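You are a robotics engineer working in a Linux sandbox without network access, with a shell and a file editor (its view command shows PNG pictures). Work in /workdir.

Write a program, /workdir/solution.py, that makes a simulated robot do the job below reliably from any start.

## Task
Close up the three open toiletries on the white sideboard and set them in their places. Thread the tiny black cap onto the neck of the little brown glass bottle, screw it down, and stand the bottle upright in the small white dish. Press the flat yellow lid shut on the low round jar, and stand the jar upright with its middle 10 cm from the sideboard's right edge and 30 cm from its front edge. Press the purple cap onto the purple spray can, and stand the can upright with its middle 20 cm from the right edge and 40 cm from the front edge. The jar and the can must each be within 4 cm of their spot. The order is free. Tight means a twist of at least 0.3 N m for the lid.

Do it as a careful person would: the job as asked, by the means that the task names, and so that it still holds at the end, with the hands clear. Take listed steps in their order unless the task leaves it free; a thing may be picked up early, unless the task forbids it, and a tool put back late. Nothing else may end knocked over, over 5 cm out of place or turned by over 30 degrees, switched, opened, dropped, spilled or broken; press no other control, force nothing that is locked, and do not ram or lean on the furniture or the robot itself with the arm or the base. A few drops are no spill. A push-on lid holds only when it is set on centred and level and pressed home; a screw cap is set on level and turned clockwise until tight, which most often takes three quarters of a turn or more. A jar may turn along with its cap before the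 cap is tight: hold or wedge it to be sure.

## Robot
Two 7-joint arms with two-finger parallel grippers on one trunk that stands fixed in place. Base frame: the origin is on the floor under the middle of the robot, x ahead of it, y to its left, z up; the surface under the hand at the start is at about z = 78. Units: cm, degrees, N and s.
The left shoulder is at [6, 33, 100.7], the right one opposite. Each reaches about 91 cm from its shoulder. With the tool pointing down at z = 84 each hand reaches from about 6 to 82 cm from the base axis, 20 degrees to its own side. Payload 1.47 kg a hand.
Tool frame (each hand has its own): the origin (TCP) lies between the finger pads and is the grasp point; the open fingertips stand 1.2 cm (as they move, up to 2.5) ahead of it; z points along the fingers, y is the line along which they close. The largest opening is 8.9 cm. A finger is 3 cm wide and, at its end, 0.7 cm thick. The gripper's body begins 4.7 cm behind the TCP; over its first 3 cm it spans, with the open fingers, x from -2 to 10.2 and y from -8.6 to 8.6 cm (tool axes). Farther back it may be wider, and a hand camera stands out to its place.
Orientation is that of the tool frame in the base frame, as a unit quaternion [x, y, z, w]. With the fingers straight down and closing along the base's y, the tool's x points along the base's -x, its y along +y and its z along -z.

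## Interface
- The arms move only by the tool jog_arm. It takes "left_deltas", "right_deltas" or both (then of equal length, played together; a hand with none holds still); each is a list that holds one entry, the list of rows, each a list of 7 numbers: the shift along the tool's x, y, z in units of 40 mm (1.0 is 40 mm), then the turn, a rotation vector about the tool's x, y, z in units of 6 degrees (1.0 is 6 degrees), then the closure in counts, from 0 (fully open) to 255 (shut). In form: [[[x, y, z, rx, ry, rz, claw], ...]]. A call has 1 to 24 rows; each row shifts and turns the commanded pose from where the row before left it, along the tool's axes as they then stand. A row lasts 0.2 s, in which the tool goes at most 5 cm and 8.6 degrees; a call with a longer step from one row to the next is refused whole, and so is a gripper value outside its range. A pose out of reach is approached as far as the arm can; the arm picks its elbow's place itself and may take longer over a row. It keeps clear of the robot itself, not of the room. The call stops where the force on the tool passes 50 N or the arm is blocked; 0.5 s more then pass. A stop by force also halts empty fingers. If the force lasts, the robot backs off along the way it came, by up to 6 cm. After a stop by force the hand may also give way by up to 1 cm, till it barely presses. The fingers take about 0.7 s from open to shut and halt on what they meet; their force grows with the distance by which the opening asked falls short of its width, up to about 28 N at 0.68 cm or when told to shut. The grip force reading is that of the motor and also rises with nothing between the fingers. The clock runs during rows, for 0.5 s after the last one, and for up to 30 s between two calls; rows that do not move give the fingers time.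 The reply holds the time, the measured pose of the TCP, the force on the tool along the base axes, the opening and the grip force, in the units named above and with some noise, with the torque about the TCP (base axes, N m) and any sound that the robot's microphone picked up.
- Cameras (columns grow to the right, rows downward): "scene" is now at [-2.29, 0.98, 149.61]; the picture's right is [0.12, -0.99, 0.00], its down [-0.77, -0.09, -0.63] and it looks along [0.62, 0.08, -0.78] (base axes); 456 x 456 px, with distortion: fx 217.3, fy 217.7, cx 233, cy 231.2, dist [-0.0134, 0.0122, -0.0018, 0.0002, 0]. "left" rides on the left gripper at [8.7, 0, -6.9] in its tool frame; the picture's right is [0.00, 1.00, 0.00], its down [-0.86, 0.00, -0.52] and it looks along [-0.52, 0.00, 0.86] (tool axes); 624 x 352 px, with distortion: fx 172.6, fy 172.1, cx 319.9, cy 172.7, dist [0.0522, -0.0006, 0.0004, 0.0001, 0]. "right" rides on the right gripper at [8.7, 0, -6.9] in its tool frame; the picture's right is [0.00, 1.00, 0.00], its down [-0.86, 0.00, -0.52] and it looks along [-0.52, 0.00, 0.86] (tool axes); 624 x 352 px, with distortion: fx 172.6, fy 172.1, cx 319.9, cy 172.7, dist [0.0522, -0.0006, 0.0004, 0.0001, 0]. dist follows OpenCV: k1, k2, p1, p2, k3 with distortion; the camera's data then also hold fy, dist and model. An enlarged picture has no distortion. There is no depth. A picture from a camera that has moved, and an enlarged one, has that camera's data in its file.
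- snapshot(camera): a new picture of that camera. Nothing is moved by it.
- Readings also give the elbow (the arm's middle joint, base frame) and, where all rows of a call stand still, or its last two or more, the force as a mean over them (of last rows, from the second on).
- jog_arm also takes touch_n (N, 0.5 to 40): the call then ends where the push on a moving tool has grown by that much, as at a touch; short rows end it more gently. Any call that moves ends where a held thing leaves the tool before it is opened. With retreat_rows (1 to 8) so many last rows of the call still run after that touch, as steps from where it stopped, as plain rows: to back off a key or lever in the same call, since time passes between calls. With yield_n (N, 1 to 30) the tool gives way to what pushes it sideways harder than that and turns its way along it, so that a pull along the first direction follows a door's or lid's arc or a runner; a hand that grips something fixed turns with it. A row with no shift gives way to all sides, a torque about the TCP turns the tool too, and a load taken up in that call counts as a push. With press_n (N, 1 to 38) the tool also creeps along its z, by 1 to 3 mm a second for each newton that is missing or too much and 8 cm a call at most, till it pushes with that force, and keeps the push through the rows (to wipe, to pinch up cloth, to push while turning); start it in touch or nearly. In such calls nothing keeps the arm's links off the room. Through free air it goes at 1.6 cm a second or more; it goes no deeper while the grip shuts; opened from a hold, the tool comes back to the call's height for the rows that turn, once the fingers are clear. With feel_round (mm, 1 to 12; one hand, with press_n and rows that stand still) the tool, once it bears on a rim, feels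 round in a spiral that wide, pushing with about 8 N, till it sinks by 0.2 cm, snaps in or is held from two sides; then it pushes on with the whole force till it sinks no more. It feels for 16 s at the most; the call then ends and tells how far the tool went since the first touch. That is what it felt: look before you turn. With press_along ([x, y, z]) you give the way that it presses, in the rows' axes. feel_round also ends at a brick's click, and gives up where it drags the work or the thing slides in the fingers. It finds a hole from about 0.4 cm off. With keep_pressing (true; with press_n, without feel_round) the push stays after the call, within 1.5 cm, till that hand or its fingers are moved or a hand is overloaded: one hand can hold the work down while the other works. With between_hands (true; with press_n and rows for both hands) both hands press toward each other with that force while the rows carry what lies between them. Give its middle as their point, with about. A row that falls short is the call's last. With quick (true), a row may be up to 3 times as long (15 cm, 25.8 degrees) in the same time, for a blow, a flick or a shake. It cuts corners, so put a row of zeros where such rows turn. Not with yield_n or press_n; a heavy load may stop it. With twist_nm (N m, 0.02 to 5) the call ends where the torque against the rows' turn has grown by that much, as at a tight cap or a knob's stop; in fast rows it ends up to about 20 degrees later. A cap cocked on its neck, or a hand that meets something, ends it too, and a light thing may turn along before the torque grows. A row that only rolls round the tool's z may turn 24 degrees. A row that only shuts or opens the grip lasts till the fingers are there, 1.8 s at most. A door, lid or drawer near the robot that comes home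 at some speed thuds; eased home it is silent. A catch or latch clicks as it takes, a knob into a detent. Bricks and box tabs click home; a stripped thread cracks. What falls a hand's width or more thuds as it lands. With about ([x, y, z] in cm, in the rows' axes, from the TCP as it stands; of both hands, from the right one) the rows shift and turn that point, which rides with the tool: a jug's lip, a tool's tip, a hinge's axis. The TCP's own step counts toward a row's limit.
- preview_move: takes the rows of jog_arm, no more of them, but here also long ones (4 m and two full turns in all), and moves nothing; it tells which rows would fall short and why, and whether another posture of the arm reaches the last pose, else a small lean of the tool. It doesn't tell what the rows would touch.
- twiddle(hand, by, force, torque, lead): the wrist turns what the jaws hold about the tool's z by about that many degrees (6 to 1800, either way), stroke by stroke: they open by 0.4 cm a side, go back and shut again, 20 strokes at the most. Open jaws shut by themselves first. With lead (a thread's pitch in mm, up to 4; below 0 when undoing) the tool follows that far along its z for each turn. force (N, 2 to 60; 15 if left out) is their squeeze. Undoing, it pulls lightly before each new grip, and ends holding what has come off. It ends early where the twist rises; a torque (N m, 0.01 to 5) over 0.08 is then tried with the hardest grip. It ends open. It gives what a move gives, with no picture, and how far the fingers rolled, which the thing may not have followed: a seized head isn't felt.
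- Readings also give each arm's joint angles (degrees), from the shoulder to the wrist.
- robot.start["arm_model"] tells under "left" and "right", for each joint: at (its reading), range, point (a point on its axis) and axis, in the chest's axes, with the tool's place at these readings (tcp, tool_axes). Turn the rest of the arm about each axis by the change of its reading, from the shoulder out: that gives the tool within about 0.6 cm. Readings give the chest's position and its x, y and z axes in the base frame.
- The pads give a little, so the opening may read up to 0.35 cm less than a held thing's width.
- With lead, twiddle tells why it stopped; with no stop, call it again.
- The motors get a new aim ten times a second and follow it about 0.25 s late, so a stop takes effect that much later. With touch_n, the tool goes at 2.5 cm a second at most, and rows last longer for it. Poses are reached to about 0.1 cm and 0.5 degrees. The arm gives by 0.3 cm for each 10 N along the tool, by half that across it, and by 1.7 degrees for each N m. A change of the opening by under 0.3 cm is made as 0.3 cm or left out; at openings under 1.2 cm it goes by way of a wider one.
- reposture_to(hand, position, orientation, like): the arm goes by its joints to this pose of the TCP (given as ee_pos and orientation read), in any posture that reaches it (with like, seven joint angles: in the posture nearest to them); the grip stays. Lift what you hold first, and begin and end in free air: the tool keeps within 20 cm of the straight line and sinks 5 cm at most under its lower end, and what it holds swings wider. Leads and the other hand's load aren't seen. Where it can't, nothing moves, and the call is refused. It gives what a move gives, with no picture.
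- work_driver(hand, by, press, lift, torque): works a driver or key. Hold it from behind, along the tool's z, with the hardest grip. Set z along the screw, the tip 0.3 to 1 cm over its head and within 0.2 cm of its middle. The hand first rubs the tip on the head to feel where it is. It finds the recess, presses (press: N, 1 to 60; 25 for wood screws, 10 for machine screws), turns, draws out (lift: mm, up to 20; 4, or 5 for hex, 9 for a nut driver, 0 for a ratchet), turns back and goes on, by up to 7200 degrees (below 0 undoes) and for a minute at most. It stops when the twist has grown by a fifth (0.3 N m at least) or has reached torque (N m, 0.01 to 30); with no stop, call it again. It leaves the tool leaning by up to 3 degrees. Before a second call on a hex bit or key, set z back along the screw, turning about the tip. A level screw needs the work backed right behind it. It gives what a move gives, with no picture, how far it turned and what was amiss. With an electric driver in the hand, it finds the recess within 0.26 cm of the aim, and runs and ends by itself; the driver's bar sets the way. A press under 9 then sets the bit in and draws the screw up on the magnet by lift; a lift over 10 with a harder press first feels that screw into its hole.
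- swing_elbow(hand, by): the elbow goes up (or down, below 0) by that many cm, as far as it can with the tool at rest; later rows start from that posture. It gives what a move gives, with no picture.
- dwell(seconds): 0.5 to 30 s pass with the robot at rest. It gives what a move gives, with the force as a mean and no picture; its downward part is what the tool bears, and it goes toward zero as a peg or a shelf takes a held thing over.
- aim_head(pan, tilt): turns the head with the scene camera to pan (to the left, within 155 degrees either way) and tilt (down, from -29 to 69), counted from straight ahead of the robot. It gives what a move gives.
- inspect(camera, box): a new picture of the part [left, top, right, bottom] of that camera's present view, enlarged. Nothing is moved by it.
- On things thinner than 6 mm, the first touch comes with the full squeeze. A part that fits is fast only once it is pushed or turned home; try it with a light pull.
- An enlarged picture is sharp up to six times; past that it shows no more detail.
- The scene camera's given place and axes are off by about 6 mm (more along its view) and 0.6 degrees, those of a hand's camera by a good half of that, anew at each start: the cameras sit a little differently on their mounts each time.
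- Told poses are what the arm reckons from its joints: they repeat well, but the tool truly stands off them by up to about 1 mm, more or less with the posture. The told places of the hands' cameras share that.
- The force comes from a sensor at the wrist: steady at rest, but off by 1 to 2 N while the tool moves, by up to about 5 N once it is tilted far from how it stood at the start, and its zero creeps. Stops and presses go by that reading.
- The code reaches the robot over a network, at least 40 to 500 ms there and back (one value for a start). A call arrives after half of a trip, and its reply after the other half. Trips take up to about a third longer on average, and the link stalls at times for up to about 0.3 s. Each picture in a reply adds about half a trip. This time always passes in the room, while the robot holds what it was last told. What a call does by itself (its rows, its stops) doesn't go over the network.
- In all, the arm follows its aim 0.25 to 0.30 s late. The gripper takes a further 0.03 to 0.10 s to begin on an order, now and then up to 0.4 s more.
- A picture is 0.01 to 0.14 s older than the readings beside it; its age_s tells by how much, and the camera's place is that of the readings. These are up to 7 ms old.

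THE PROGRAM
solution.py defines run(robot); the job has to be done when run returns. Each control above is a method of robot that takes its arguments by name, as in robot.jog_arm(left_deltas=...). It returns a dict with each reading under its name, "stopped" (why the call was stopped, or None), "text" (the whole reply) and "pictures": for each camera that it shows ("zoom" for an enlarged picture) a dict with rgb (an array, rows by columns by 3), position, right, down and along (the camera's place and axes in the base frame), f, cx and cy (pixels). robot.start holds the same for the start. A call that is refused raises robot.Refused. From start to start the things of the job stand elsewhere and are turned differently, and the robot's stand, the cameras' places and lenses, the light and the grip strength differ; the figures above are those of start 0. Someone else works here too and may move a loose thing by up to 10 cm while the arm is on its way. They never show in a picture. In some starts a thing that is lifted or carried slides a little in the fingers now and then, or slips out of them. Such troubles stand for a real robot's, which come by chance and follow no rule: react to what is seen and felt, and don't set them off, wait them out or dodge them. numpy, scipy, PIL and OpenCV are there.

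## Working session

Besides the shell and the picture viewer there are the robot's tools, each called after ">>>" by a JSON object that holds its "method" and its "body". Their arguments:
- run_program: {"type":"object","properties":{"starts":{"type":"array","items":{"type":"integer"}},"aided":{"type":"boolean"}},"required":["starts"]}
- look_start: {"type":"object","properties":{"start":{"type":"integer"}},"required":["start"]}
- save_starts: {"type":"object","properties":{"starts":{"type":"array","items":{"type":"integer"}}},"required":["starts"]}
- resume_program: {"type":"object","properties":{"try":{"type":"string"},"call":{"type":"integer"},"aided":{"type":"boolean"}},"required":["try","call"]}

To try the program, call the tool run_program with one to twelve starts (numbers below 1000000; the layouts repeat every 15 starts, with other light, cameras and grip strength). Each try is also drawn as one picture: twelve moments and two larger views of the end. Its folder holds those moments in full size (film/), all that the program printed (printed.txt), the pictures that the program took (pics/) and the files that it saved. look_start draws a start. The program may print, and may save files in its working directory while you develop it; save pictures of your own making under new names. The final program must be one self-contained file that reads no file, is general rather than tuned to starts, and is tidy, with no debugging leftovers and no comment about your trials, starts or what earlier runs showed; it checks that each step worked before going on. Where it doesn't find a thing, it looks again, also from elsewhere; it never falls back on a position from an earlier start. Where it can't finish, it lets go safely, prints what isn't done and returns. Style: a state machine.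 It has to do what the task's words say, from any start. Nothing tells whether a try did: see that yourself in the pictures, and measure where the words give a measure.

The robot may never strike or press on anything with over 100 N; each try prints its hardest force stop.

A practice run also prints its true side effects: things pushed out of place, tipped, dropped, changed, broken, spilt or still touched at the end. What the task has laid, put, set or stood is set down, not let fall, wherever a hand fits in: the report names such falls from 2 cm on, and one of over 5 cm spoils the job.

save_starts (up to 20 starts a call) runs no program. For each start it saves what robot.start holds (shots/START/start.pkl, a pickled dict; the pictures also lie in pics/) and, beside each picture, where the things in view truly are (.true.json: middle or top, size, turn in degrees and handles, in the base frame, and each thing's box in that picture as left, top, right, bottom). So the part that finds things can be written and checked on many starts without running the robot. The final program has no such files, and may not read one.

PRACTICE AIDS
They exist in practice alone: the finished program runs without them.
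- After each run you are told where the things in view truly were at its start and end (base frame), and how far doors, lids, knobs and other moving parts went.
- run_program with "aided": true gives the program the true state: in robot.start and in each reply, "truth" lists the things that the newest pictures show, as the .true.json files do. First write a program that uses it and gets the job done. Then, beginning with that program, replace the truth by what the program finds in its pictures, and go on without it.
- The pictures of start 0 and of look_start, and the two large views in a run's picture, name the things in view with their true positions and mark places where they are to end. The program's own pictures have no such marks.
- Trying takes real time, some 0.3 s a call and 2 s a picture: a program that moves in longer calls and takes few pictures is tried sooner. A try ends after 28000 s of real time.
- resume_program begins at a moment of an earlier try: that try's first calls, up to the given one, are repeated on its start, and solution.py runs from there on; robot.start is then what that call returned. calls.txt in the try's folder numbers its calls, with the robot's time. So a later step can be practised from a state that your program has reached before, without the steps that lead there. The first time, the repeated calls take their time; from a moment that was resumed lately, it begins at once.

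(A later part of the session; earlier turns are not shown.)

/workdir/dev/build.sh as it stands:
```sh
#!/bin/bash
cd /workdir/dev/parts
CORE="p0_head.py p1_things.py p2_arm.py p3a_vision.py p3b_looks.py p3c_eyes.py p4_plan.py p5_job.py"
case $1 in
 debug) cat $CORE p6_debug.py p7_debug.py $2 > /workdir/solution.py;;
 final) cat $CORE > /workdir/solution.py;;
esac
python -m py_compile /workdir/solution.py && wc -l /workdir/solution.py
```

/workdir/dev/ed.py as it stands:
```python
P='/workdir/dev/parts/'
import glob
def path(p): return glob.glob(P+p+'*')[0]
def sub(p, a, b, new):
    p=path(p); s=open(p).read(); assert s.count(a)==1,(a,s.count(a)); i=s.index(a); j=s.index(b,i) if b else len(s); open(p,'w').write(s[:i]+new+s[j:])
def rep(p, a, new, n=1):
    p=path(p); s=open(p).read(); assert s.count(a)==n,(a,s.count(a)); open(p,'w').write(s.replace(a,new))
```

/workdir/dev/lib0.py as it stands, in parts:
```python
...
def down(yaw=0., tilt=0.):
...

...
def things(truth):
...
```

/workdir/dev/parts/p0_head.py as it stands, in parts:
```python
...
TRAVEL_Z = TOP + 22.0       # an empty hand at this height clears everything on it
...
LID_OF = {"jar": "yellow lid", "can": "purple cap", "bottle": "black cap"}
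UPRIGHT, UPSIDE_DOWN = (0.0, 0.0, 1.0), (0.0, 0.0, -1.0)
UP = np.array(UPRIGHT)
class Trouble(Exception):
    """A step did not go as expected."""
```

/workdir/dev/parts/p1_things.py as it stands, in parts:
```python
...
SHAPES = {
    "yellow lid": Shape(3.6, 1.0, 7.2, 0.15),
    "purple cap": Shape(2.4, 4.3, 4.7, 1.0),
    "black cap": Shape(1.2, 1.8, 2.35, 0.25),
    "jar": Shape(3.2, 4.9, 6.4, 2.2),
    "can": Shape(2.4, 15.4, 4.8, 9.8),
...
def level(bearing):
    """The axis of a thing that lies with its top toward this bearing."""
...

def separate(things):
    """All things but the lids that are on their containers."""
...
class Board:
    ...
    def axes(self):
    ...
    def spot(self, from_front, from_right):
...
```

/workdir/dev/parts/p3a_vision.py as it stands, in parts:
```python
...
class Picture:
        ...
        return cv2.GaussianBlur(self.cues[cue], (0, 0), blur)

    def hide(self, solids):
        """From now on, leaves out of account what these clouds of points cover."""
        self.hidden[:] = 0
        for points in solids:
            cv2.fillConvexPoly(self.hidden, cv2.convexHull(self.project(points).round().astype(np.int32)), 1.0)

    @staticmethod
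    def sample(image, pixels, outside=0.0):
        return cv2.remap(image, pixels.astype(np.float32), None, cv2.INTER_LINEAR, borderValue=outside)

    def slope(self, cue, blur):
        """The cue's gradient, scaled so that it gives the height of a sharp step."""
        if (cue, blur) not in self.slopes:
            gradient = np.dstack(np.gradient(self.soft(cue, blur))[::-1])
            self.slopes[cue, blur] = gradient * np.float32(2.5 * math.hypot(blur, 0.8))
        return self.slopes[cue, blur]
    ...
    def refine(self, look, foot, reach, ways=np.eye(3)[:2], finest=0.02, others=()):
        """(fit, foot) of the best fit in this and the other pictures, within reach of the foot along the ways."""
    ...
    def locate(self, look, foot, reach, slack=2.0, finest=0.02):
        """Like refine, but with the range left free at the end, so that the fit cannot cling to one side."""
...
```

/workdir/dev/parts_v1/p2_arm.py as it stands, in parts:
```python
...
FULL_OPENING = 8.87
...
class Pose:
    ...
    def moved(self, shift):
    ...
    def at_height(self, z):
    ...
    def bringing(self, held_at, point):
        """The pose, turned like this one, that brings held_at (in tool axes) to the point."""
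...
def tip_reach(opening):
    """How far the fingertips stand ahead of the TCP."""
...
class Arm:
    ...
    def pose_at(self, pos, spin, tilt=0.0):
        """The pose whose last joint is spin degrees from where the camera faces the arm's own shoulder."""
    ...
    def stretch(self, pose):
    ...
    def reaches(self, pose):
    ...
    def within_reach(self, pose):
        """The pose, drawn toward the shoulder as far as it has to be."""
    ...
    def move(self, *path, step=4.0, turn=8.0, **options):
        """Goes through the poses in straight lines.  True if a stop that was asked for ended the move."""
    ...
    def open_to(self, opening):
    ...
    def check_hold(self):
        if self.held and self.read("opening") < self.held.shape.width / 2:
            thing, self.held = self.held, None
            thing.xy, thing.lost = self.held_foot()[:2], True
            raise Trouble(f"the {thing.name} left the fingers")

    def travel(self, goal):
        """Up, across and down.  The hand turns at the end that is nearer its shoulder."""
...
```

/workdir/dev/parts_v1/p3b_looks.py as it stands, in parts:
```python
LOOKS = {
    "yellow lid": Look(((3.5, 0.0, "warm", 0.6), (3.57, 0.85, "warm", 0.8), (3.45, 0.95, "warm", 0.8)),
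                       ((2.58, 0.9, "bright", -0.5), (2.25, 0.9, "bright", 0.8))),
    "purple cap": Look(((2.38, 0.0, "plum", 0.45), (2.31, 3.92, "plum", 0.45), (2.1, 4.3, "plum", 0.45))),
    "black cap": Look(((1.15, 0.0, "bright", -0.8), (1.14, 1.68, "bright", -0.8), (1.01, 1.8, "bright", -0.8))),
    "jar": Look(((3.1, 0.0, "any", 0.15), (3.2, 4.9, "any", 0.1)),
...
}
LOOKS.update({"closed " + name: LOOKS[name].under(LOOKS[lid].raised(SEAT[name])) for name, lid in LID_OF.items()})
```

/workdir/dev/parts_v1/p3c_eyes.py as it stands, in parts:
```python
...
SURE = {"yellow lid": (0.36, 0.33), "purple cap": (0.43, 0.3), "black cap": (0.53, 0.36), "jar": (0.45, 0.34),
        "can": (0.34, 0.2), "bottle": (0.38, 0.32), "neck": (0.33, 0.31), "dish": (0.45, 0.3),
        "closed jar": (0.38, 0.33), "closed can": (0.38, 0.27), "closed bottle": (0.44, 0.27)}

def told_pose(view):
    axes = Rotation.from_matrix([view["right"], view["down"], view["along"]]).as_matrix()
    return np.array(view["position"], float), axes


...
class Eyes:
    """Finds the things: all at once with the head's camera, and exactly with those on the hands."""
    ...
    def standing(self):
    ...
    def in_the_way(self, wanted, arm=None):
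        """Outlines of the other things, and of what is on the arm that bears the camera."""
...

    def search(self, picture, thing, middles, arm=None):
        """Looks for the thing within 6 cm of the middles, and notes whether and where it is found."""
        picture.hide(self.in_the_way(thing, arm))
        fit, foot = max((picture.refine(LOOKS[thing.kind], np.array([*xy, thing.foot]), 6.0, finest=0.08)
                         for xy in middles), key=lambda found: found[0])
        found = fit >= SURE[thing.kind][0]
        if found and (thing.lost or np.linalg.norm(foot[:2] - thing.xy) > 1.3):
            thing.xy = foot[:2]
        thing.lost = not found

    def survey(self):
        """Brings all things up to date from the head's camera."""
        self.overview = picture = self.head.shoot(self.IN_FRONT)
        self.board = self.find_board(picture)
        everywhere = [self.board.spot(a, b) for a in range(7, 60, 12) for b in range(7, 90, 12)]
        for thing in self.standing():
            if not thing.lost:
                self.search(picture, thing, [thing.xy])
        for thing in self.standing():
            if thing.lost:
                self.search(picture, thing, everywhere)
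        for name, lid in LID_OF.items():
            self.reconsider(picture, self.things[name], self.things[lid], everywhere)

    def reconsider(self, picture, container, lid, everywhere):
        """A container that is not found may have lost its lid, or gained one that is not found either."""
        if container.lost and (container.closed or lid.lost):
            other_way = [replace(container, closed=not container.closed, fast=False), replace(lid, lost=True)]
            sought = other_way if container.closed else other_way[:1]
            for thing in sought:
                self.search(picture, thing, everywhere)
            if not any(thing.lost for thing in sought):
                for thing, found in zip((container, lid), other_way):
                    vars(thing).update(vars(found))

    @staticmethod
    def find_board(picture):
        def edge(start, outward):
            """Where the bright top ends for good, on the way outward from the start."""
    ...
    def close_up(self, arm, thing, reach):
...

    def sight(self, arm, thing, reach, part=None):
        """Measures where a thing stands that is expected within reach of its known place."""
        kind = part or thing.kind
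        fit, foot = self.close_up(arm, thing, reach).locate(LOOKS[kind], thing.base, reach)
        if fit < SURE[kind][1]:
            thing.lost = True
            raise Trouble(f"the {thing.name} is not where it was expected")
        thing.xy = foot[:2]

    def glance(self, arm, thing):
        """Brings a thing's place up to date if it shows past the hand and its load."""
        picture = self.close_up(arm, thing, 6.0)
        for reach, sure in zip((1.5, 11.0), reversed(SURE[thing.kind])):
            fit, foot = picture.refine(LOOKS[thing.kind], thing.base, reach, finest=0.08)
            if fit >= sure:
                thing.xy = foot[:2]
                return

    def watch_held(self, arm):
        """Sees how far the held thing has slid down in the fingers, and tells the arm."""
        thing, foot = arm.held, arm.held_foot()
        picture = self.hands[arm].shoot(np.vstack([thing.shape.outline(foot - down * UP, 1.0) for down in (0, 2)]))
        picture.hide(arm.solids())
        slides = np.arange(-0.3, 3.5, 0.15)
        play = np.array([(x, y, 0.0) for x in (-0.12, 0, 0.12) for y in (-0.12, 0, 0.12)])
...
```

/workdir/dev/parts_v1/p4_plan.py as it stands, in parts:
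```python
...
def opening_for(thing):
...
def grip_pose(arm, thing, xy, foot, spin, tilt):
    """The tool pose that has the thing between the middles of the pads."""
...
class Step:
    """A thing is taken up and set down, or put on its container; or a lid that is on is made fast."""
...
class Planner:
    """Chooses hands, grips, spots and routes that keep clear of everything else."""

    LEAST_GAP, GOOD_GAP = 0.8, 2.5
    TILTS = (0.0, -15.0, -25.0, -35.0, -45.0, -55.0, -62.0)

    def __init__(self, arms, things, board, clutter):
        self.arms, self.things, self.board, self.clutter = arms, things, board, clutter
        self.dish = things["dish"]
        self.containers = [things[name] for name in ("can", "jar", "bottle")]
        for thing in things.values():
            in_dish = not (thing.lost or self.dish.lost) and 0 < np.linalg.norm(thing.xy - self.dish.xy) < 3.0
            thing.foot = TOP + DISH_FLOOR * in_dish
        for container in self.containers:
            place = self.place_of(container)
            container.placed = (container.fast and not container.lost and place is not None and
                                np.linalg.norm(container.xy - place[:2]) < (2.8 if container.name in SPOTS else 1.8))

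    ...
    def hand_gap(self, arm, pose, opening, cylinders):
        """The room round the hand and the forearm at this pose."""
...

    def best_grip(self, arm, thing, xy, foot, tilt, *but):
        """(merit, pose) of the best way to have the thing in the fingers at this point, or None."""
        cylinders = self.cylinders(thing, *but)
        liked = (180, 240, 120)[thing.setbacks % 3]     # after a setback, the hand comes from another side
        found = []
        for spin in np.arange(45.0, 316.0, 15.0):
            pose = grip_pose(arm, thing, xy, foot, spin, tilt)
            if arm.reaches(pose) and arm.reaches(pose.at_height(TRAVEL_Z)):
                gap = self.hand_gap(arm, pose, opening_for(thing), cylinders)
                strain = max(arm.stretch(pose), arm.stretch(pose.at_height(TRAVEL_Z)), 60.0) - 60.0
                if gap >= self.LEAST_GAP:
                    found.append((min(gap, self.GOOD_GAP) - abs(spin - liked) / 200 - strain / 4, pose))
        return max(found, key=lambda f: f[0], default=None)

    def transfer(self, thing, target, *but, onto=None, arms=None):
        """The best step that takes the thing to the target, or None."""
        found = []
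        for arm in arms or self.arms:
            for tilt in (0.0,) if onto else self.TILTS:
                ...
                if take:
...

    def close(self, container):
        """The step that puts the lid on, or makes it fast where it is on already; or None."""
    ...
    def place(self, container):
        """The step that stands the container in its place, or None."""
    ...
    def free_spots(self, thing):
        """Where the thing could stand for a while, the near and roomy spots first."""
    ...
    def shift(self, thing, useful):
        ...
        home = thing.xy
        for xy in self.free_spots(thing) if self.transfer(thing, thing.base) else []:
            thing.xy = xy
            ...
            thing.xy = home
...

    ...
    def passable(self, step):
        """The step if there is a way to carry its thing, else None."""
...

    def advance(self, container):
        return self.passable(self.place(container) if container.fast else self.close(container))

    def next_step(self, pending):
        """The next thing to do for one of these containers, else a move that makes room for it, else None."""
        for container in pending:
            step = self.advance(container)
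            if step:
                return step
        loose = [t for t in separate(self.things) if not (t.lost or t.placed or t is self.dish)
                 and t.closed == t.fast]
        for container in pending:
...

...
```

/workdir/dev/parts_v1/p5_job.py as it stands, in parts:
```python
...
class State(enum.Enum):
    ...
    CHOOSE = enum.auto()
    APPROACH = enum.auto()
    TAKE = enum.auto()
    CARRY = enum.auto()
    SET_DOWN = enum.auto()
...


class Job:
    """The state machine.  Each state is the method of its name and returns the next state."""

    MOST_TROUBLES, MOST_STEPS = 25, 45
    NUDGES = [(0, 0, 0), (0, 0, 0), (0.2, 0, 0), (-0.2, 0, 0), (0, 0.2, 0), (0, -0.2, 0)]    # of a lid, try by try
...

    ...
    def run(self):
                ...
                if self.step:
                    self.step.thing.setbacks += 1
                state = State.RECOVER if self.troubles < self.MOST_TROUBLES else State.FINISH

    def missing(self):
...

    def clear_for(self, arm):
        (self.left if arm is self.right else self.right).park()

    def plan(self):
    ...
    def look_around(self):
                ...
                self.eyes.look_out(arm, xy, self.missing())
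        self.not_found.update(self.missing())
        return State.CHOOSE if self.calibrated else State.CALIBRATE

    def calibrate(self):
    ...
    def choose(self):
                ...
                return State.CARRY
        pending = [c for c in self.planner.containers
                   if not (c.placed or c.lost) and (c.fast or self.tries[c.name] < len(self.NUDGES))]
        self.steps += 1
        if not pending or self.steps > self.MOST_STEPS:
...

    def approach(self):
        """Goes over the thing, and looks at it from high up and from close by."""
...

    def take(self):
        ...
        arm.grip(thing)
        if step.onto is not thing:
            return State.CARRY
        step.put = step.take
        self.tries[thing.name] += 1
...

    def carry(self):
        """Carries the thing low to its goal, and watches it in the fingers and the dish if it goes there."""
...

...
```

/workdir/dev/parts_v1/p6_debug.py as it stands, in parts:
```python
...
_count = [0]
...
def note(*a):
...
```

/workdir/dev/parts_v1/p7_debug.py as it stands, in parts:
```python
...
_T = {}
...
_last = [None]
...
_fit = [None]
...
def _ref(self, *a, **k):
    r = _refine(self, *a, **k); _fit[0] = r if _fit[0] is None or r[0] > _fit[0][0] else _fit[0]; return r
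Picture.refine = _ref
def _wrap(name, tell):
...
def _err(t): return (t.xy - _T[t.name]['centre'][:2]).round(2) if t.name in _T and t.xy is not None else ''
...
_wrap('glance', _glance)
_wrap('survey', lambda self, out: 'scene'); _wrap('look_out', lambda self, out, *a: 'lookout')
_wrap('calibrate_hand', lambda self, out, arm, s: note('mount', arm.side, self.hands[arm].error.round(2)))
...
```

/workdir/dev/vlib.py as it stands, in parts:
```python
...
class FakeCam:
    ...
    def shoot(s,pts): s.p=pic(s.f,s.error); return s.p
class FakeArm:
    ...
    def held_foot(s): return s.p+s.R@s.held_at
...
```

```bash
cd /workdir/dev; cat > e11.py <<'E'
from ed import *
rep('p3b','''LOOKS.update(''','''MOUTHS = {"purple cap": (2.25, 0.0, "bright", -0.6), "black cap": (1.0, 0.0, "bright", -0.6)}     # their dark hollows
LOOKS.update(''')
rep('p3c','''def told_pose(view):''','''def look_of(thing, axis=None):
    return replace(LOOKS[thing.kind], axis=axis or thing.axis)


def possible_axes(thing):
    """The ways in which the thing may stand or lie, as far as its outline tells them apart."""
    shape = SHAPES[thing.kind]
    if not thing.doubtful:
        return [thing.axis]
    bearings = range(0, 180 if thing.kind in MOUTHS else 360, 15) if shape.height > shape.radius else ()
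    return [UPRIGHT, *map(level, bearings)]


def told_pose(view):''')
sub('p3c','    def search(self','    @staticmethod\n    def find_board','''    def search(self, picture, thing, middles, arm=None):
        """Looks for the thing within 6 cm of the middles, and notes whether and where it is found."""
        picture.hide(self.in_the_way(thing, arm))
        fit, foot, axis = max(((*picture.refine(look_of(thing, axis), np.array([*xy, thing.foot]), 6.0, finest=0.08),
                                axis) for xy in middles for axis in possible_axes(thing)), key=lambda found: found[0])
        found = fit >= SURE[thing.kind][0]
        if found and (thing.lost or np.linalg.norm(foot[:2] - thing.xy) > 1.3):
            thing.xy, thing.axis = foot[:2], axis
        thing.lost = not found
        return fit

    def survey(self):
        """Brings all things up to date from the head's camera."""
        self.overview = picture = self.head.shoot(self.IN_FRONT)
        self.board = self.find_board(picture)
        for thing in self.standing():
            if not thing.lost:
                self.search(picture, thing, [thing.xy])
        for name, lid in LID_OF.items():
            self.reconsider(picture, self.things[name], self.things[lid])
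        for thing in self.standing():
            if thing.lost:
                self.search(picture, thing, [self.board.spot(a, b) for a in range(7, 60, 12) for b in range(7, 90, 12)])

    def reconsider(self, picture, container, lid):
        """A container may have lost its lid, and a lid that went astray may have come to rest on its container."""
        astray = lid in self.standing() and lid.lost and lid.doubtful
        if container.xy is None or not (container.lost if container.closed else astray):
            return
        before = dict(vars(container))
        fit = self.search(picture, container, [container.xy])
        container.closed, container.fast = not container.closed, False
        if self.search(picture, container, [container.xy]) > fit and not container.lost:
            lid.xy, lid.lost, lid.doubtful = container.xy, True, True
        else:
            vars(container).update(before)

''')
sub('p3c','    def sight(self','    def glance(','''    def sight(self, arm, thing, reach, part=None):
        """Measures where a thing stands that is expected within reach of its known place."""
        look = LOOKS[part] if part else look_of(thing)
        fit, foot = self.close_up(arm, thing, reach).locate(look, thing.base, reach)
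        if fit < SURE[part or thing.kind][1]:
            thing.lost = thing.doubtful = True
            raise Trouble(f"the {thing.name} is not where it was expected")
        thing.xy = foot[:2]

    @staticmethod
    def find_pose(thing, pictures):
        """Finds how the thing stands or lies from pictures of all its sides, and notes whether it is there."""
        def best_of(axes, near, reach):
            return max(((*pictures[0].refine(look_of(thing, axis), near, reach, finest=0.08, others=pictures[1:]), axis)
                        for axis in axes), key=lambda found: found[0])

        fit, foot, axis = best_of(possible_axes(thing), thing.base, 2.1)
        if axis != UPRIGHT:
            bearing = math.degrees(math.atan2(axis[1], axis[0]))
            fit, foot, axis = best_of([level(bearing + turn) for turn in np.arange(-9, 10, 1.5)], foot, 0.45)
        thing.xy, thing.axis = foot[:2], axis
        thing.lost = thing.doubtful = fit < SURE[thing.kind][1]

''')
rep('p2','thing.xy, thing.lost = self.held_foot()[:2], True','thing.xy, thing.lost, thing.doubtful = self.held_foot()[:2], True, True')
# planner
sub('p4','    def best_grip(self','    def transfer(','''    def best_pose(self, arm, thing, poses, *but):
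        """(merit, pose) of the best of these poses, given by their spins, for holding the thing; or None."""
        cylinders = self.cylinders(thing, *but)
        liked = (180, 240, 120)[thing.setbacks % 3]     # after a setback, the hand comes from another side
        found = []
        for spin, pose in poses.items():
            if arm.reaches(pose) and arm.reaches(pose.at_height(TRAVEL_Z)):
                gap = self.hand_gap(arm, pose, opening_for(thing), cylinders)
                strain = max(arm.stretch(pose), arm.stretch(pose.at_height(TRAVEL_Z)), 60.0) - 60.0
                if gap >= self.LEAST_GAP:
                    found.append((min(gap, self.GOOD_GAP) - abs(spin - liked) / 200 - strain / 4, pose))
        return max(found, key=lambda f: f[0], default=None)

    def best_grip(self, arm, thing, xy, foot, tilt, *but):
        poses = {spin: grip_pose(arm, thing, xy, foot, spin, tilt) for spin in self.SPINS}
        return self.best_pose(arm, thing, poses, *but)

    def turn_over(self, thing):
        """The step that gives a toppled thing a quarter turn, from its top onto its side or onto its foot; or None."""
        found = []
        turned = replace(thing, axis=UPRIGHT if thing.lying else level(0.0))
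        for arm, (before, after) in itertools.product(self.arms, self.QUARTER_TURNS):
            lean = math.radians(abs(before))
            depth = min((thing.shape.height / 2 - 0.2 - 1.5 * math.sin(lean)) / math.cos(lean), 1.5)

            def best(middle, spins, tilt):
                held_at = [0.0, 0.0, tip_reach(thing.shape.width) - depth]
                return self.best_pose(arm, thing, {spin: arm.pose_at(middle, spin, tilt).bringing(held_at, middle)
                                                   for spin in spins if 25 < spin < 335})

            yaw = math.degrees(math.atan2(thing.axis[1], thing.axis[0])) + (180.0 if after < before else 0.0)
            spins = [arm.sign * (yaw - arm.bearing(thing.xy)) % 360] if thing.lying else self.SPINS
            take = depth > 0 and best(thing.middle, spins, before)
            for turned.xy in self.free_spots(thing, turned.shape) if take else ():
                put = best(turned.middle, (150, 180, 210), after)
                if put and put[0] > 2.0 and arm.reaches(replace(put[1], tilt=0.0).at_height(TRAVEL_Z + 2.0)):
                    found.append((take[0] + before / 100 - arm.stretch(take[1]) / 100,
                                  Step(thing, arm, take[1], put[1], turned.base)))
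                    break
        return max(found, key=lambda f: f[0], default=(0, None))[1]

''')
rep('p4','self.free_spots(thing, turned.shape)','self.free_spots(thing)')
rep('p4','''    TILTS = (0.0, -15.0, -25.0, -35.0, -45.0, -55.0, -62.0)
''','''    SPINS = range(45, 316, 15)
    TILTS = (0.0, -15.0, -25.0, -35.0, -45.0, -55.0, -62.0)
    QUARTER_TURNS = ((25.0, -65.0), (-65.0, 25.0))      # from tilt to tilt
''')
sub('p4','    def advance(self','    def next_step(','''    def advance(self, container):
        for thing in (container, self.things[LID_OF[container.name]])[:1 if container.closed else 2]:
            if not (thing.upright or thing.lost):
                return self.turn_over(thing)
        return self.passable(self.place(container) if container.fast else self.close(container))

''')
rep('p4','''        loose = [t for t in separate(self.things) if not (t.lost or t.placed or t is self.dish)
                 and t.closed == t.fast]''','''        loose = [t for t in separate(self.things) if not (t.lost or t.placed or t is self.dish)
                 and t.upright and t.closed == t.fast]''')
rep('p4','''container.placed = (container.fast and not container.lost and place is not None and''','''container.placed = (container.fast and container.upright and not container.lost and place is not None and''')
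# job
rep('p5','''    APPROACH = enum.auto()
    TAKE = enum.auto()
''','''    EXAMINE = enum.auto()
    APPROACH = enum.auto()
    TAKE = enum.auto()
    TURN_OVER = enum.auto()
''')
rep('p5','MOST_TROUBLES, MOST_STEPS = 25, 45','MOST_TROUBLES, MOST_STEPS, MOST_SETBACKS = 30, 60, 8')
rep('p5','''                    self.step.thing.setbacks += 1
''','''                    self.step.thing.setbacks += 1
                    self.step.thing.doubtful = True
''')
rep('p5','''        self.not_found.update(self.missing())
        return State.CHOOSE if self.calibrated else State.CALIBRATE
''','''        self.not_found.update(thing for thing in self.missing() if thing.doubtful)
        for thing in self.missing():
            thing.doubtful = True
        return State.SURVEY if self.missing() else State.CHOOSE if self.calibrated else State.CALIBRATE
''')
sub('p5','        pending = [c for c in self.planner.containers','        self.steps += 1','''        if self.doubted():
            return State.EXAMINE
        pending = [c for c in self.planner.containers if not (c.placed or c.lost or self.given_up(c))]
''')
rep('p5','''    def clear_for(self''','''    def doubted(self):
        return [thing for thing in self.eyes.standing()
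                if thing.doubtful and not thing.lost and thing.setbacks < self.MOST_SETBACKS]

    def given_up(self, container):
        lid = self.things[LID_OF[container.name]]
        return container.setbacks >= self.MOST_SETBACKS or not container.fast and (
            lid.setbacks >= self.MOST_SETBACKS or self.tries[container.name] >= len(self.NUDGES))

    def clear_for(self''')
rep('p5','''    def approach(self):''','''    def examine(self):
        """Looks from four sides at a thing that may have toppled."""
        thing, self.step = self.doubted()[0], None
        arm = self.left if thing.xy[1] > 0 else self.right
        self.clear_for(arm)
        arm.open_to(FULL_OPENING)
        pictures = []
        for spin in (45.0, 135.0, 225.0, 315.0):
            over = arm.pose_at([*thing.xy, TRAVEL_Z], spin)
            arm.travel(arm.within_reach(over.moved(12.0 * over.axes[:, 0])))
            pictures.append(self.eyes.close_up(arm, thing, 2.0))
        self.eyes.find_pose(thing, pictures)
        if thing.lost:
            thing.setbacks += 1
            return State.LOOK_AROUND
        if not thing.upright:
            print(f"The {thing.name} has toppled; it is turned over.")
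        return State.CHOOSE

    def approach(self):''')
rep('p5','''        if step.onto is not thing:
            return State.CARRY
''','''        if step.onto is not thing:
            return State.CARRY if step.take.tilt == step.put.tilt else State.TURN_OVER
''')
rep('p5','''    def carry(self):''','''    def turn_over(self):
        """Gives the thing its quarter turn high up, over the spot where it is to be set down."""
        step, arm, thing = self.step, self.step.arm, self.step.thing
        middle = arm.held_at + thing.shape.height / 2 * arm.pose.axes[2]
        thing.axis = UPRIGHT if thing.lying else level(step.put.yaw + (180.0 if step.put.tilt < 0 else 0.0))
        thing.doubtful = True
        arm.held_at = middle - thing.shape.height / 2 * step.put.axes[2]
        high = step.put.at_height(TRAVEL_Z + 2.0)
        arm.move(arm.pose.at_height(high.pos[2]), replace(arm.pose, tilt=0.0).at_height(high.pos[2]), step=2.0)
        arm.travel(replace(high, tilt=0.0))
        arm.move(high, step.put.moved(3.0 * UP), step=2.0)
        return State.SET_DOWN

    def carry(self):''')
rep('p7',"_wrap('survey'","""_pics = []
_cu = Eyes.close_up
def _cu2(self, arm, thing, reach):
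    p = _cu(self, arm, thing, reach); d = _last[0]
    d.update(error=self.hands[arm].error.copy(), white=self.hands[arm].white, things={n: dict(vars(t)) for n, t in self.things.items()}); p.d = d; return p
Eyes.close_up = _cu2
_fp = Eyes.find_pose
def _fp2(thing, pictures):
    _fit[0] = None
    for i, p in enumerate(pictures): pickle.dump(dict(p.d, hidden=p.hidden > 0), open(f"{_count[0]:03d}_exam{i}_{thing.kind}.pkl".replace(' ', ''), 'wb'))
    _fp(thing, pictures); t = _T.get(thing.name, {})
    note('pose', thing.kind, 'fit %.2f' % _fit[0][0], np.round(thing.axis, 2), _err(thing), 'LOST' if thing.lost else '', 'true', t.get('tilt'), t.get('yaw'))
Eyes.find_pose = staticmethod(_fp2)
_wrap('survey'""")
rep('p7',"_fit[0] = r if _fit[0] is None","_fit[0] = r if _fit[0] is None")
E
python e11.py
cat > parts/i5.py <<'E'
# experiment: topple things on purpose with the quarter turn
_todo = TODO
_ch = Job.choose
def _ch2(self):
    self.plan()
    if any(a.held for a in self.arms) or self.doubted(): return _ch(self)
    while _todo:
        name, how = _todo.pop(0)
        if name == "stop": return None
        thing = self.things[name]
        if how == "up":
            if not _T[name]['tilt']: continue
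        self.step = step = self.planner.turn_over(thing)
        note('TOPPLE', name, how, step and (step.arm.side, step.take, step.put))
        if step:
            self.clear_for(step.arm); return State.APPROACH
    return _ch(self)
Job.choose = _ch2
E
sed 's/TODO/[("purple cap",0),("black cap",0),("purple cap",0),("black cap",0),("bottle",0),("can",0),("bottle",0),("can",0),("stop",0)]/' parts/i5.py > parts/i5a.py; ./build.sh debug i5a.py
```

```text
1677 /workdir/solution.py
```

>>> {"method": "run_program", "body": {"starts": [14], "aided": true}}

```text
start 14: the program ran to its end; ended at 751 s after 318 calls; force stops 0; side effects: essential oil tipped; picture: runs/033_start14/film.png
truly, at the start (base frame, cm): oil dropper bottle middle [66.9, -5.6, 82.0], turned -27.0 degrees; trinket dish middle [79.0, 21.6, 79.2], turned -59.0 degrees; body butter jar middle [56.9, -12.0, 80.5], turned -13.0 degrees; white sideboard top top [68.0, 45.0, 78.0], turned -90.0 degrees; hair spray can middle [66.8, 11.0, 85.7], turned -148.0 degrees; lid middle [46.0, 20.0, 80.1], turned -90.0 degrees; lid middle [47.0, 5.0, 78.9], turned -90.0 degrees; lid middle [46.0, -10.0, 78.5], turned -90.0 degrees
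truly, at the end (base frame, cm): oil dropper bottle middle [61.6, 2.5, 79.6], turned -87.0 degrees; trinket dish middle [79.0, 21.6, 79.2], turned -59.0 degrees; body butter jar middle [56.9, -12.0, 80.5], turned -13.0 degrees; white sideboard top top [68.0, 45.0, 78.0], turned -90.0 degrees; hair spray can middle [66.8, 11.0, 85.7], turned -148.0 degrees; hairbrush middle [72.4, 34.0, 79.6], turned 1.0 degrees; hair clump middle [79.6, 34.2, 81.4]; lid middle [39.7, 34.4, 80.1], turned 176.0 degrees; hairbrush middle [71.3, 48.6, 79.6], turned 9.0 degrees; hair clump middle [78.5, 49.8, 81.6]; lid middle [51.6, -23.6, 79.2], turned 92.0 degrees; tail comb middle [39.5, -57.0, 75.9], turned -82.0 degrees; lid middle [46.0, -10.0, 78.5], turned -90.0 degrees; sideboard top drawer middle [54.2, 45.2, 64.0], slid to 0.0 (shut 0.0, open 40.0)
truly, parts that move: sideboard right door turns from 0 (shut) to 88 (open) degrees: 0 at the start, 0 to 0 on the way, 0 at the end; sideboard top drawer slides from 0 (shut) to 400 (open) mm: 0 at the start, 0 to 0 on the way, 0 at the end; sideboard middle drawer slides from 0 (shut) to 400 (open) mm: 0 at the start, 0 to 0 on the way, 0 at the end
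The purple cap has toppled; it is turned over.
TURN_OVER: the black cap left the fingers
TURN_OVER: the purple cap left the fingers
The purple cap has toppled; it is turned over.
TURN_OVER: the right arm did not get there: it fell short
SET_DOWN: the bottle is not where it was expected
TAKE: the hand met something on its way down to the can
SET_DOWN: the bottle is not where it was expected
The bottle has toppled; it is turned over.
The black cap has toppled; it is turned over.
TAKE: the hand met something on its way down to the can
```

```bash
cd /workdir; grep "^@" runs/033_start14/log.txt | grep -v "search head\|yellow lid" | cut -c1-230 | sed -n 1,140p
```

```text
@ STATE survey 1.2 
@ STATE calibrate 16.4 
@ mount left [-0.17 -0.09 -0.25 -0.35 -0.17 -0.01]
@ mount right [ 0.28  0.19 -0.61 -0.01 -0.15  0.19]
@ STATE survey 118.3 
@ TOPPLE purple cap 0 ('left', Pose(pos=array([46.15581398, 20.10125572, 80.97281377]), yaw=162.19670754873349, tilt=25.0), Pose(pos=array([51.37644018, 21.34683529, 80.78368436]), yaw=135.09944375510779, tilt=-65.0))
@ STATE approach 118.3 ('purple cap', 'left', 25.0, [52.0, 20.8, 78.0], 'h 29.92', 'turned 0')
@ sight left purple cap 3.0 fit 0.54 [46.09 20.22]  [0.03 0.19]
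@ sight left purple cap 0.9 fit 0.63 [45.88 20.19]  [-0.06  0.16]
@ STATE take 143.9 ('purple cap', 'left', 25.0, [52.0, 20.8, 78.0], 'h 6.49', 'turned 0')
@ STATE turn_over 149.1 ('purple cap', 'left', 25.0, [52.0, 20.8, 78.0], 'h 0.21', 'turned 0')
@ STATE set_down 159.2 ('purple cap', 'left', 25.0, [52.0, 20.8, 78.0], 'h 3.03', 'turned 0')
@ sight left purple cap 0.9 fit 0.46 [51.81 20.62]  [0.14 0.04]
@ STATE survey 166.1 
@ STATE choose 171.2 
@ STATE examine 171.2 ('purple cap', 'left', 25.0, [52.0, 20.8, 78.0], 'h 29.97', 'turned 0')
@ pose purple cap fit 0.42 [-0.69  0.73  0.  ] [0.06 0.12]  true 90 -135.0
@ TOPPLE black cap 0 ('left', Pose(pos=array([47.73612149,  4.54558506, 81.11847038]), yaw=145.71161835974635, tilt=25.0), Pose(pos=array([45.25957438,  7.69705593, 80.23448973]), yaw=115.83360625626352, tilt=-65.0))
@ STATE approach 193.8 ('black cap', 'left', 25.0, [46.2, 5.7, 78.0], 'h 19.83', 'turned 0')
@ sight left black cap 3.0 fit 0.72 [47.    5.21]  [0.06 0.17]
@ sight left black cap 0.9 fit 0.71 [46.91  5.17]  [-0.09  0.22]
@ STATE take 209.1 ('black cap', 'left', 25.0, [46.2, 5.7, 78.0], 'h 5.52', 'turned 0')
@ STATE turn_over 213.2 ('black cap', 'left', 25.0, [46.2, 5.7, 78.0], 'h 0.99', 'turned 0')
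@ TROUBLE the black cap left the fingers
@ STATE recover 222.4 ('black cap', 'left', 25.0, [46.2, 5.7, 78.0], 'h 18.47', 'turned 0')
@ STATE survey 223.5 
@ TOPPLE purple cap 0 ('left', Pose(pos=array([51.41238263, 20.98334736, 81.1794247 ]), yaw=313.5, tilt=25.0), Pose(pos=array([51.40717409, 21.31620788, 80.51345171]), yaw=135.09944375510779, tilt=-65.0))
@ STATE approach 229.3 ('purple cap', 'left', 25.0, [52.0, 20.8, 78.0], 'h 30.25', 'turned 0')
@ sight left purple cap 3.0 fit 0.52 [51.66 20.72]  [0.08 0.12]
@ sight left purple cap 0.9 fit 0.57 [51.68 20.72]  [0.11 0.1 ]
@ STATE take 240.4 ('purple cap', 'left', 25.0, [52.0, 20.8, 78.0], 'h 8.20', 'turned 0')
@ STATE turn_over 245.7 ('purple cap', 'left', 25.0, [52.0, 20.8, 78.0], 'h 0.73', 'turned 0')
@ TROUBLE the purple cap left the fingers
@ STATE recover 254.8 ('purple cap', 'left', 25.0, [52.0, 20.8, 78.0], 'h 21.64', 'turned 0')
@ STATE survey 256.0 
@ STATE choose 261.1 
@ STATE examine 261.1 ('purple cap', 'left', 25.0, [52.0, 20.8, 78.0], 'h 30.15', 'turned 0')
@ pose purple cap fit 0.30 [-0.76  0.65  0.  ] [-0.02  0.14] LOST true 180 176.0
@ STATE look_around 293.8 
@ search left purple cap 4 fit 0.55 [39.53 34.54]  [-0.17  0.14]
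@ STATE choose 300.5 
@ STATE examine 300.5 
@ pose purple cap fit 0.30 [-0.74  0.67  0.  ] [-0.02  0.14]  true 180 176.0
@ TOPPLE black cap 0 None
@ TOPPLE bottle 0 ('right', Pose(pos=array([66.71692034, -5.14532338, 83.0940079 ]), yaw=-35.650866227436524, tilt=25.0), Pose(pos=array([60.36591858,  2.8202914 , 80.01688273]), yaw=-176.996568710985, tilt=-65.0))
@ STATE approach 325.7 ('closed bottle', 'right', 25.0, [61.3, 2.9, 78.0], 'h 30.65', 'turned 0')
@ sight right closed bottle 3.0 fit 0.41 [66.91 -5.69]  [-0.08  0.04]
@ sight right closed bottle 0.9 fit 0.40 [67.21 -5.86]  [-0.   -0.02]
@ STATE take 338.8 ('closed bottle', 'right', 25.0, [61.3, 2.9, 78.0], 'h 11.66', 'turned 0')
@ STATE turn_over 345.0 ('closed bottle', 'right', 25.0, [61.3, 2.9, 78.0], 'h 3.11', 'turned 0')
@ TROUBLE the right arm did not get there: it fell short
@ STATE recover 349.4 ('closed bottle', 'right', 25.0, [61.3, 2.9, 78.0], 'h 21.64', 'turned 0')
@ STATE survey 350.3 
@ STATE choose 357.6 
@ STATE carry 357.6 ('closed bottle', 'right', 12.489944216909144, [64.3, -0.1, 78.0], 'h 29.84', 'turned 0')
@ watch closed bottle 0.0
@ watch closed bottle 0.45
@ STATE carry 369.3 ('closed bottle', 'right', 12.489944216909144, [64.3, -0.1, 78.0], 'h 19.33', 'turned 0')
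@ watch closed bottle 0.0
@ STATE set_down 372.3 ('closed bottle', 'right', 12.489944216909144, [64.3, -0.1, 78.0], 'h 2.58', 'turned 0')
@ sight right closed bottle 0.9 fit 0.18 [65.09  0.26] LOST [-0.11  2.4 ]
@ TROUBLE the bottle is not where it was expected
@ STATE recover 375.9 ('closed bottle', 'right', 12.489944216909144, [64.3, -0.1, 78.0], 'h 4.77', 'turned 0')
@ STATE survey 375.9 
@ STATE look_around 384.2 ('closed bottle', 'right', 12.489944216909144, [64.3, -0.1, 78.0], 'h 29.89', 'turned 0')
@ search left purple cap 4 fit 0.29 [39.53 34.24] LOST [-0.02  0.14]
@ search right purple cap 4 fit 0.07 [ 51.45 -25.28] LOST [-0.02  0.14]
@ search right purple cap 4 fit 0.05 [ 58.17 -13.43] LOST [-0.02  0.14]
@ search right purple cap 4 fit 0.02 [ 81.87 -13.  ] LOST [-0.02  0.14]
@ search left purple cap 4 fit 0.05 [37.1   2.72] LOST [-0.02  0.14]
@ search left purple cap 4 fit 0.10 [64.9  -3.58] LOST [-0.02  0.14]
@ search left purple cap 4 fit 0.08 [85.22 17.32] LOST [-0.02  0.14]
@ search left purple cap 4 fit 0.46 [39.63 34.32]  [-0.07 -0.08]
@ STATE choose 451.8 
@ STATE examine 451.8 ('closed bottle', 'right', 12.489944216909144, [64.3, -0.1, 78.0], 'h 29.96', 'turned 0')
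@ pose closed bottle fit 0.30 [0. 0. 1.] [ 0.03 -0.04]  true 0 99.0
@ TOPPLE can 0 ('left', Pose(pos=array([66.9463891, 11.1179483, 86.4619459]), yaw=55.55606116791377, tilt=25.0), Pose(pos=array([66.33804418, 12.18172346, 80.75530121]), yaw=160.96679540083048, tilt=-65.0))
@ STATE approach 488.2 ('can', 'left', 25.0, [67.1, 11.9, 78.0], 'h 29.92', 'turned 0')
@ sight left can 3.0 fit 0.44 [66.85 11.26]  [0.19 0.4 ]
@ sight left can 0.9 fit 0.43 [67.07 11.53]  [-0.28 -0.29]
@ STATE take 503.1 ('can', 'left', 25.0, [67.1, 11.9, 78.0], 'h 14.31', 'turned 0')
@ TROUBLE the hand met something on its way down to the can
@ STATE recover 507.6 ('can', 'left', 25.0, [67.1, 11.9, 78.0], 'h 6.42', 'turned 0')
@ STATE survey 507.6 
@ STATE choose 515.3 
@ STATE examine 515.3 ('can', 'left', 25.0, [67.1, 11.9, 78.0], 'h 30.04', 'turned 0')
@ pose can fit 0.37 [0. 0. 1.] [0.02 0.16]  true 0 -148.0
@ TOPPLE bottle 0 ('right', Pose(pos=array([64.14876155, -2.23118974, 83.0940079 ]), yaw=-47.44983671783771, tilt=25.0), Pose(pos=array([60.36591858,  2.8202914 , 80.01688273]), yaw=-176.996568710985, tilt=-65.0))
@ STATE approach 551.2 ('closed bottle', 'right', 25.0, [61.3, 2.9, 78.0], 'h 30.71', 'turned 0')
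@ sight right closed bottle 3.0 fit 0.38 [64.75 -2.9 ]  [-0.1  0.1]
@ sight right closed bottle 0.9 fit 0.38 [64.73 -2.92]  [ 0.07 -0.12]
@ STATE take 565.5 ('closed bottle', 'right', 25.0, [61.3, 2.9, 78.0], 'h 11.70', 'turned 0')
@ STATE turn_over 570.9 ('closed bottle', 'right', 25.0, [61.3, 2.9, 78.0], 'h 3.26', 'turned 0')
@ STATE set_down 583.6 ('closed bottle', 'right', 25.0, [61.3, 2.9, 78.0], 'h 3.08', 'turned 0')
@ sight right closed bottle 0.9 fit 0.24 [61.65  3.51] LOST [-0.34  0.37]
@ TROUBLE the bottle is not where it was expected
@ STATE recover 590.3 ('closed bottle', 'right', 25.0, [61.3, 2.9, 78.0], 'h 5.82', 'turned 0')
@ STATE survey 590.3 
@ STATE look_around 598.1 ('bottle', 'right', 25.0, [61.3, 2.9, 78.0], 'h 30.66', 'turned 0')
@ search left purple cap 4 fit 0.30 [39.48 34.17] LOST [-0.07 -0.08]
@ search right purple cap 4 fit 0.07 [ 37.37 -12.15] LOST [-0.07 -0.08]
@ search right purple cap 4 fit 0.06 [ 58.34 -13.65] LOST [-0.07 -0.08]
@ search right purple cap 4 fit 0.02 [ 81.22 -13.3 ] LOST [-0.07 -0.08]
@ search left purple cap 4 fit 0.04 [42.83 -6.05] LOST [-0.07 -0.08]
@ search left purple cap 4 fit 0.05 [73.77 15.99] LOST [-0.07 -0.08]
@ search left purple cap 4 fit 0.08 [85.25 17.32] LOST [-0.07 -0.08]
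@ search left purple cap 4 fit 0.47 [39.58 34.32]  [-0.12 -0.08]
@ STATE choose 645.5 
@ STATE examine 645.5 ('bottle', 'right', 25.0, [61.3, 2.9, 78.0], 'h 30.67', 'turned 0')
@ pose bottle fit 0.39 [-1.   -0.08  0.  ] [-0.04  0.22]  true 90 -87.0
@ STATE choose 668.1 
@ STATE examine 668.1 
@ pose black cap fit 0.45 [1. 0. 0.] [-0.  0.]  true 90 92.0
@ TOPPLE can 0 ('left', Pose(pos=array([66.85400143, 11.50988911, 86.4619459 ]), yaw=265.24739455111825, tilt=25.0), Pose(pos=array([60.40156897, 15.10444499, 80.75530121]), yaw=161.7944808511512, tilt=-65.0))
@ STATE approach 705.6 ('can', 'left', 25.0, [61.1, 14.9, 78.0], 'h 29.92', 'turned 0')
@ sight left can 3.0 fit 0.46 [66.77 10.76]  [0.01 0.35]
@ sight left can 0.9 fit 0.42 [66.81 10.9 ]  [0.02 0.51]
@ STATE take 716.5 ('can', 'left', 25.0, [61.1, 14.9, 78.0], 'h 14.24', 'turned 0')
@ TROUBLE the hand met something on its way down to the can
@ STATE recover 721.0 ('can', 'left', 25.0, [61.1, 14.9, 78.0], 'h 6.36', 'turned 0')
@ STATE survey 721.0 
@ STATE choose 726.1 
@ STATE examine 726.1 ('can', 'left', 25.0, [61.1, 14.9, 78.0], 'h 29.80', 'turned 0')
@ pose can fit 0.31 [0. 0. 1.] [0.02 0.14]  true 0 -148.0
```

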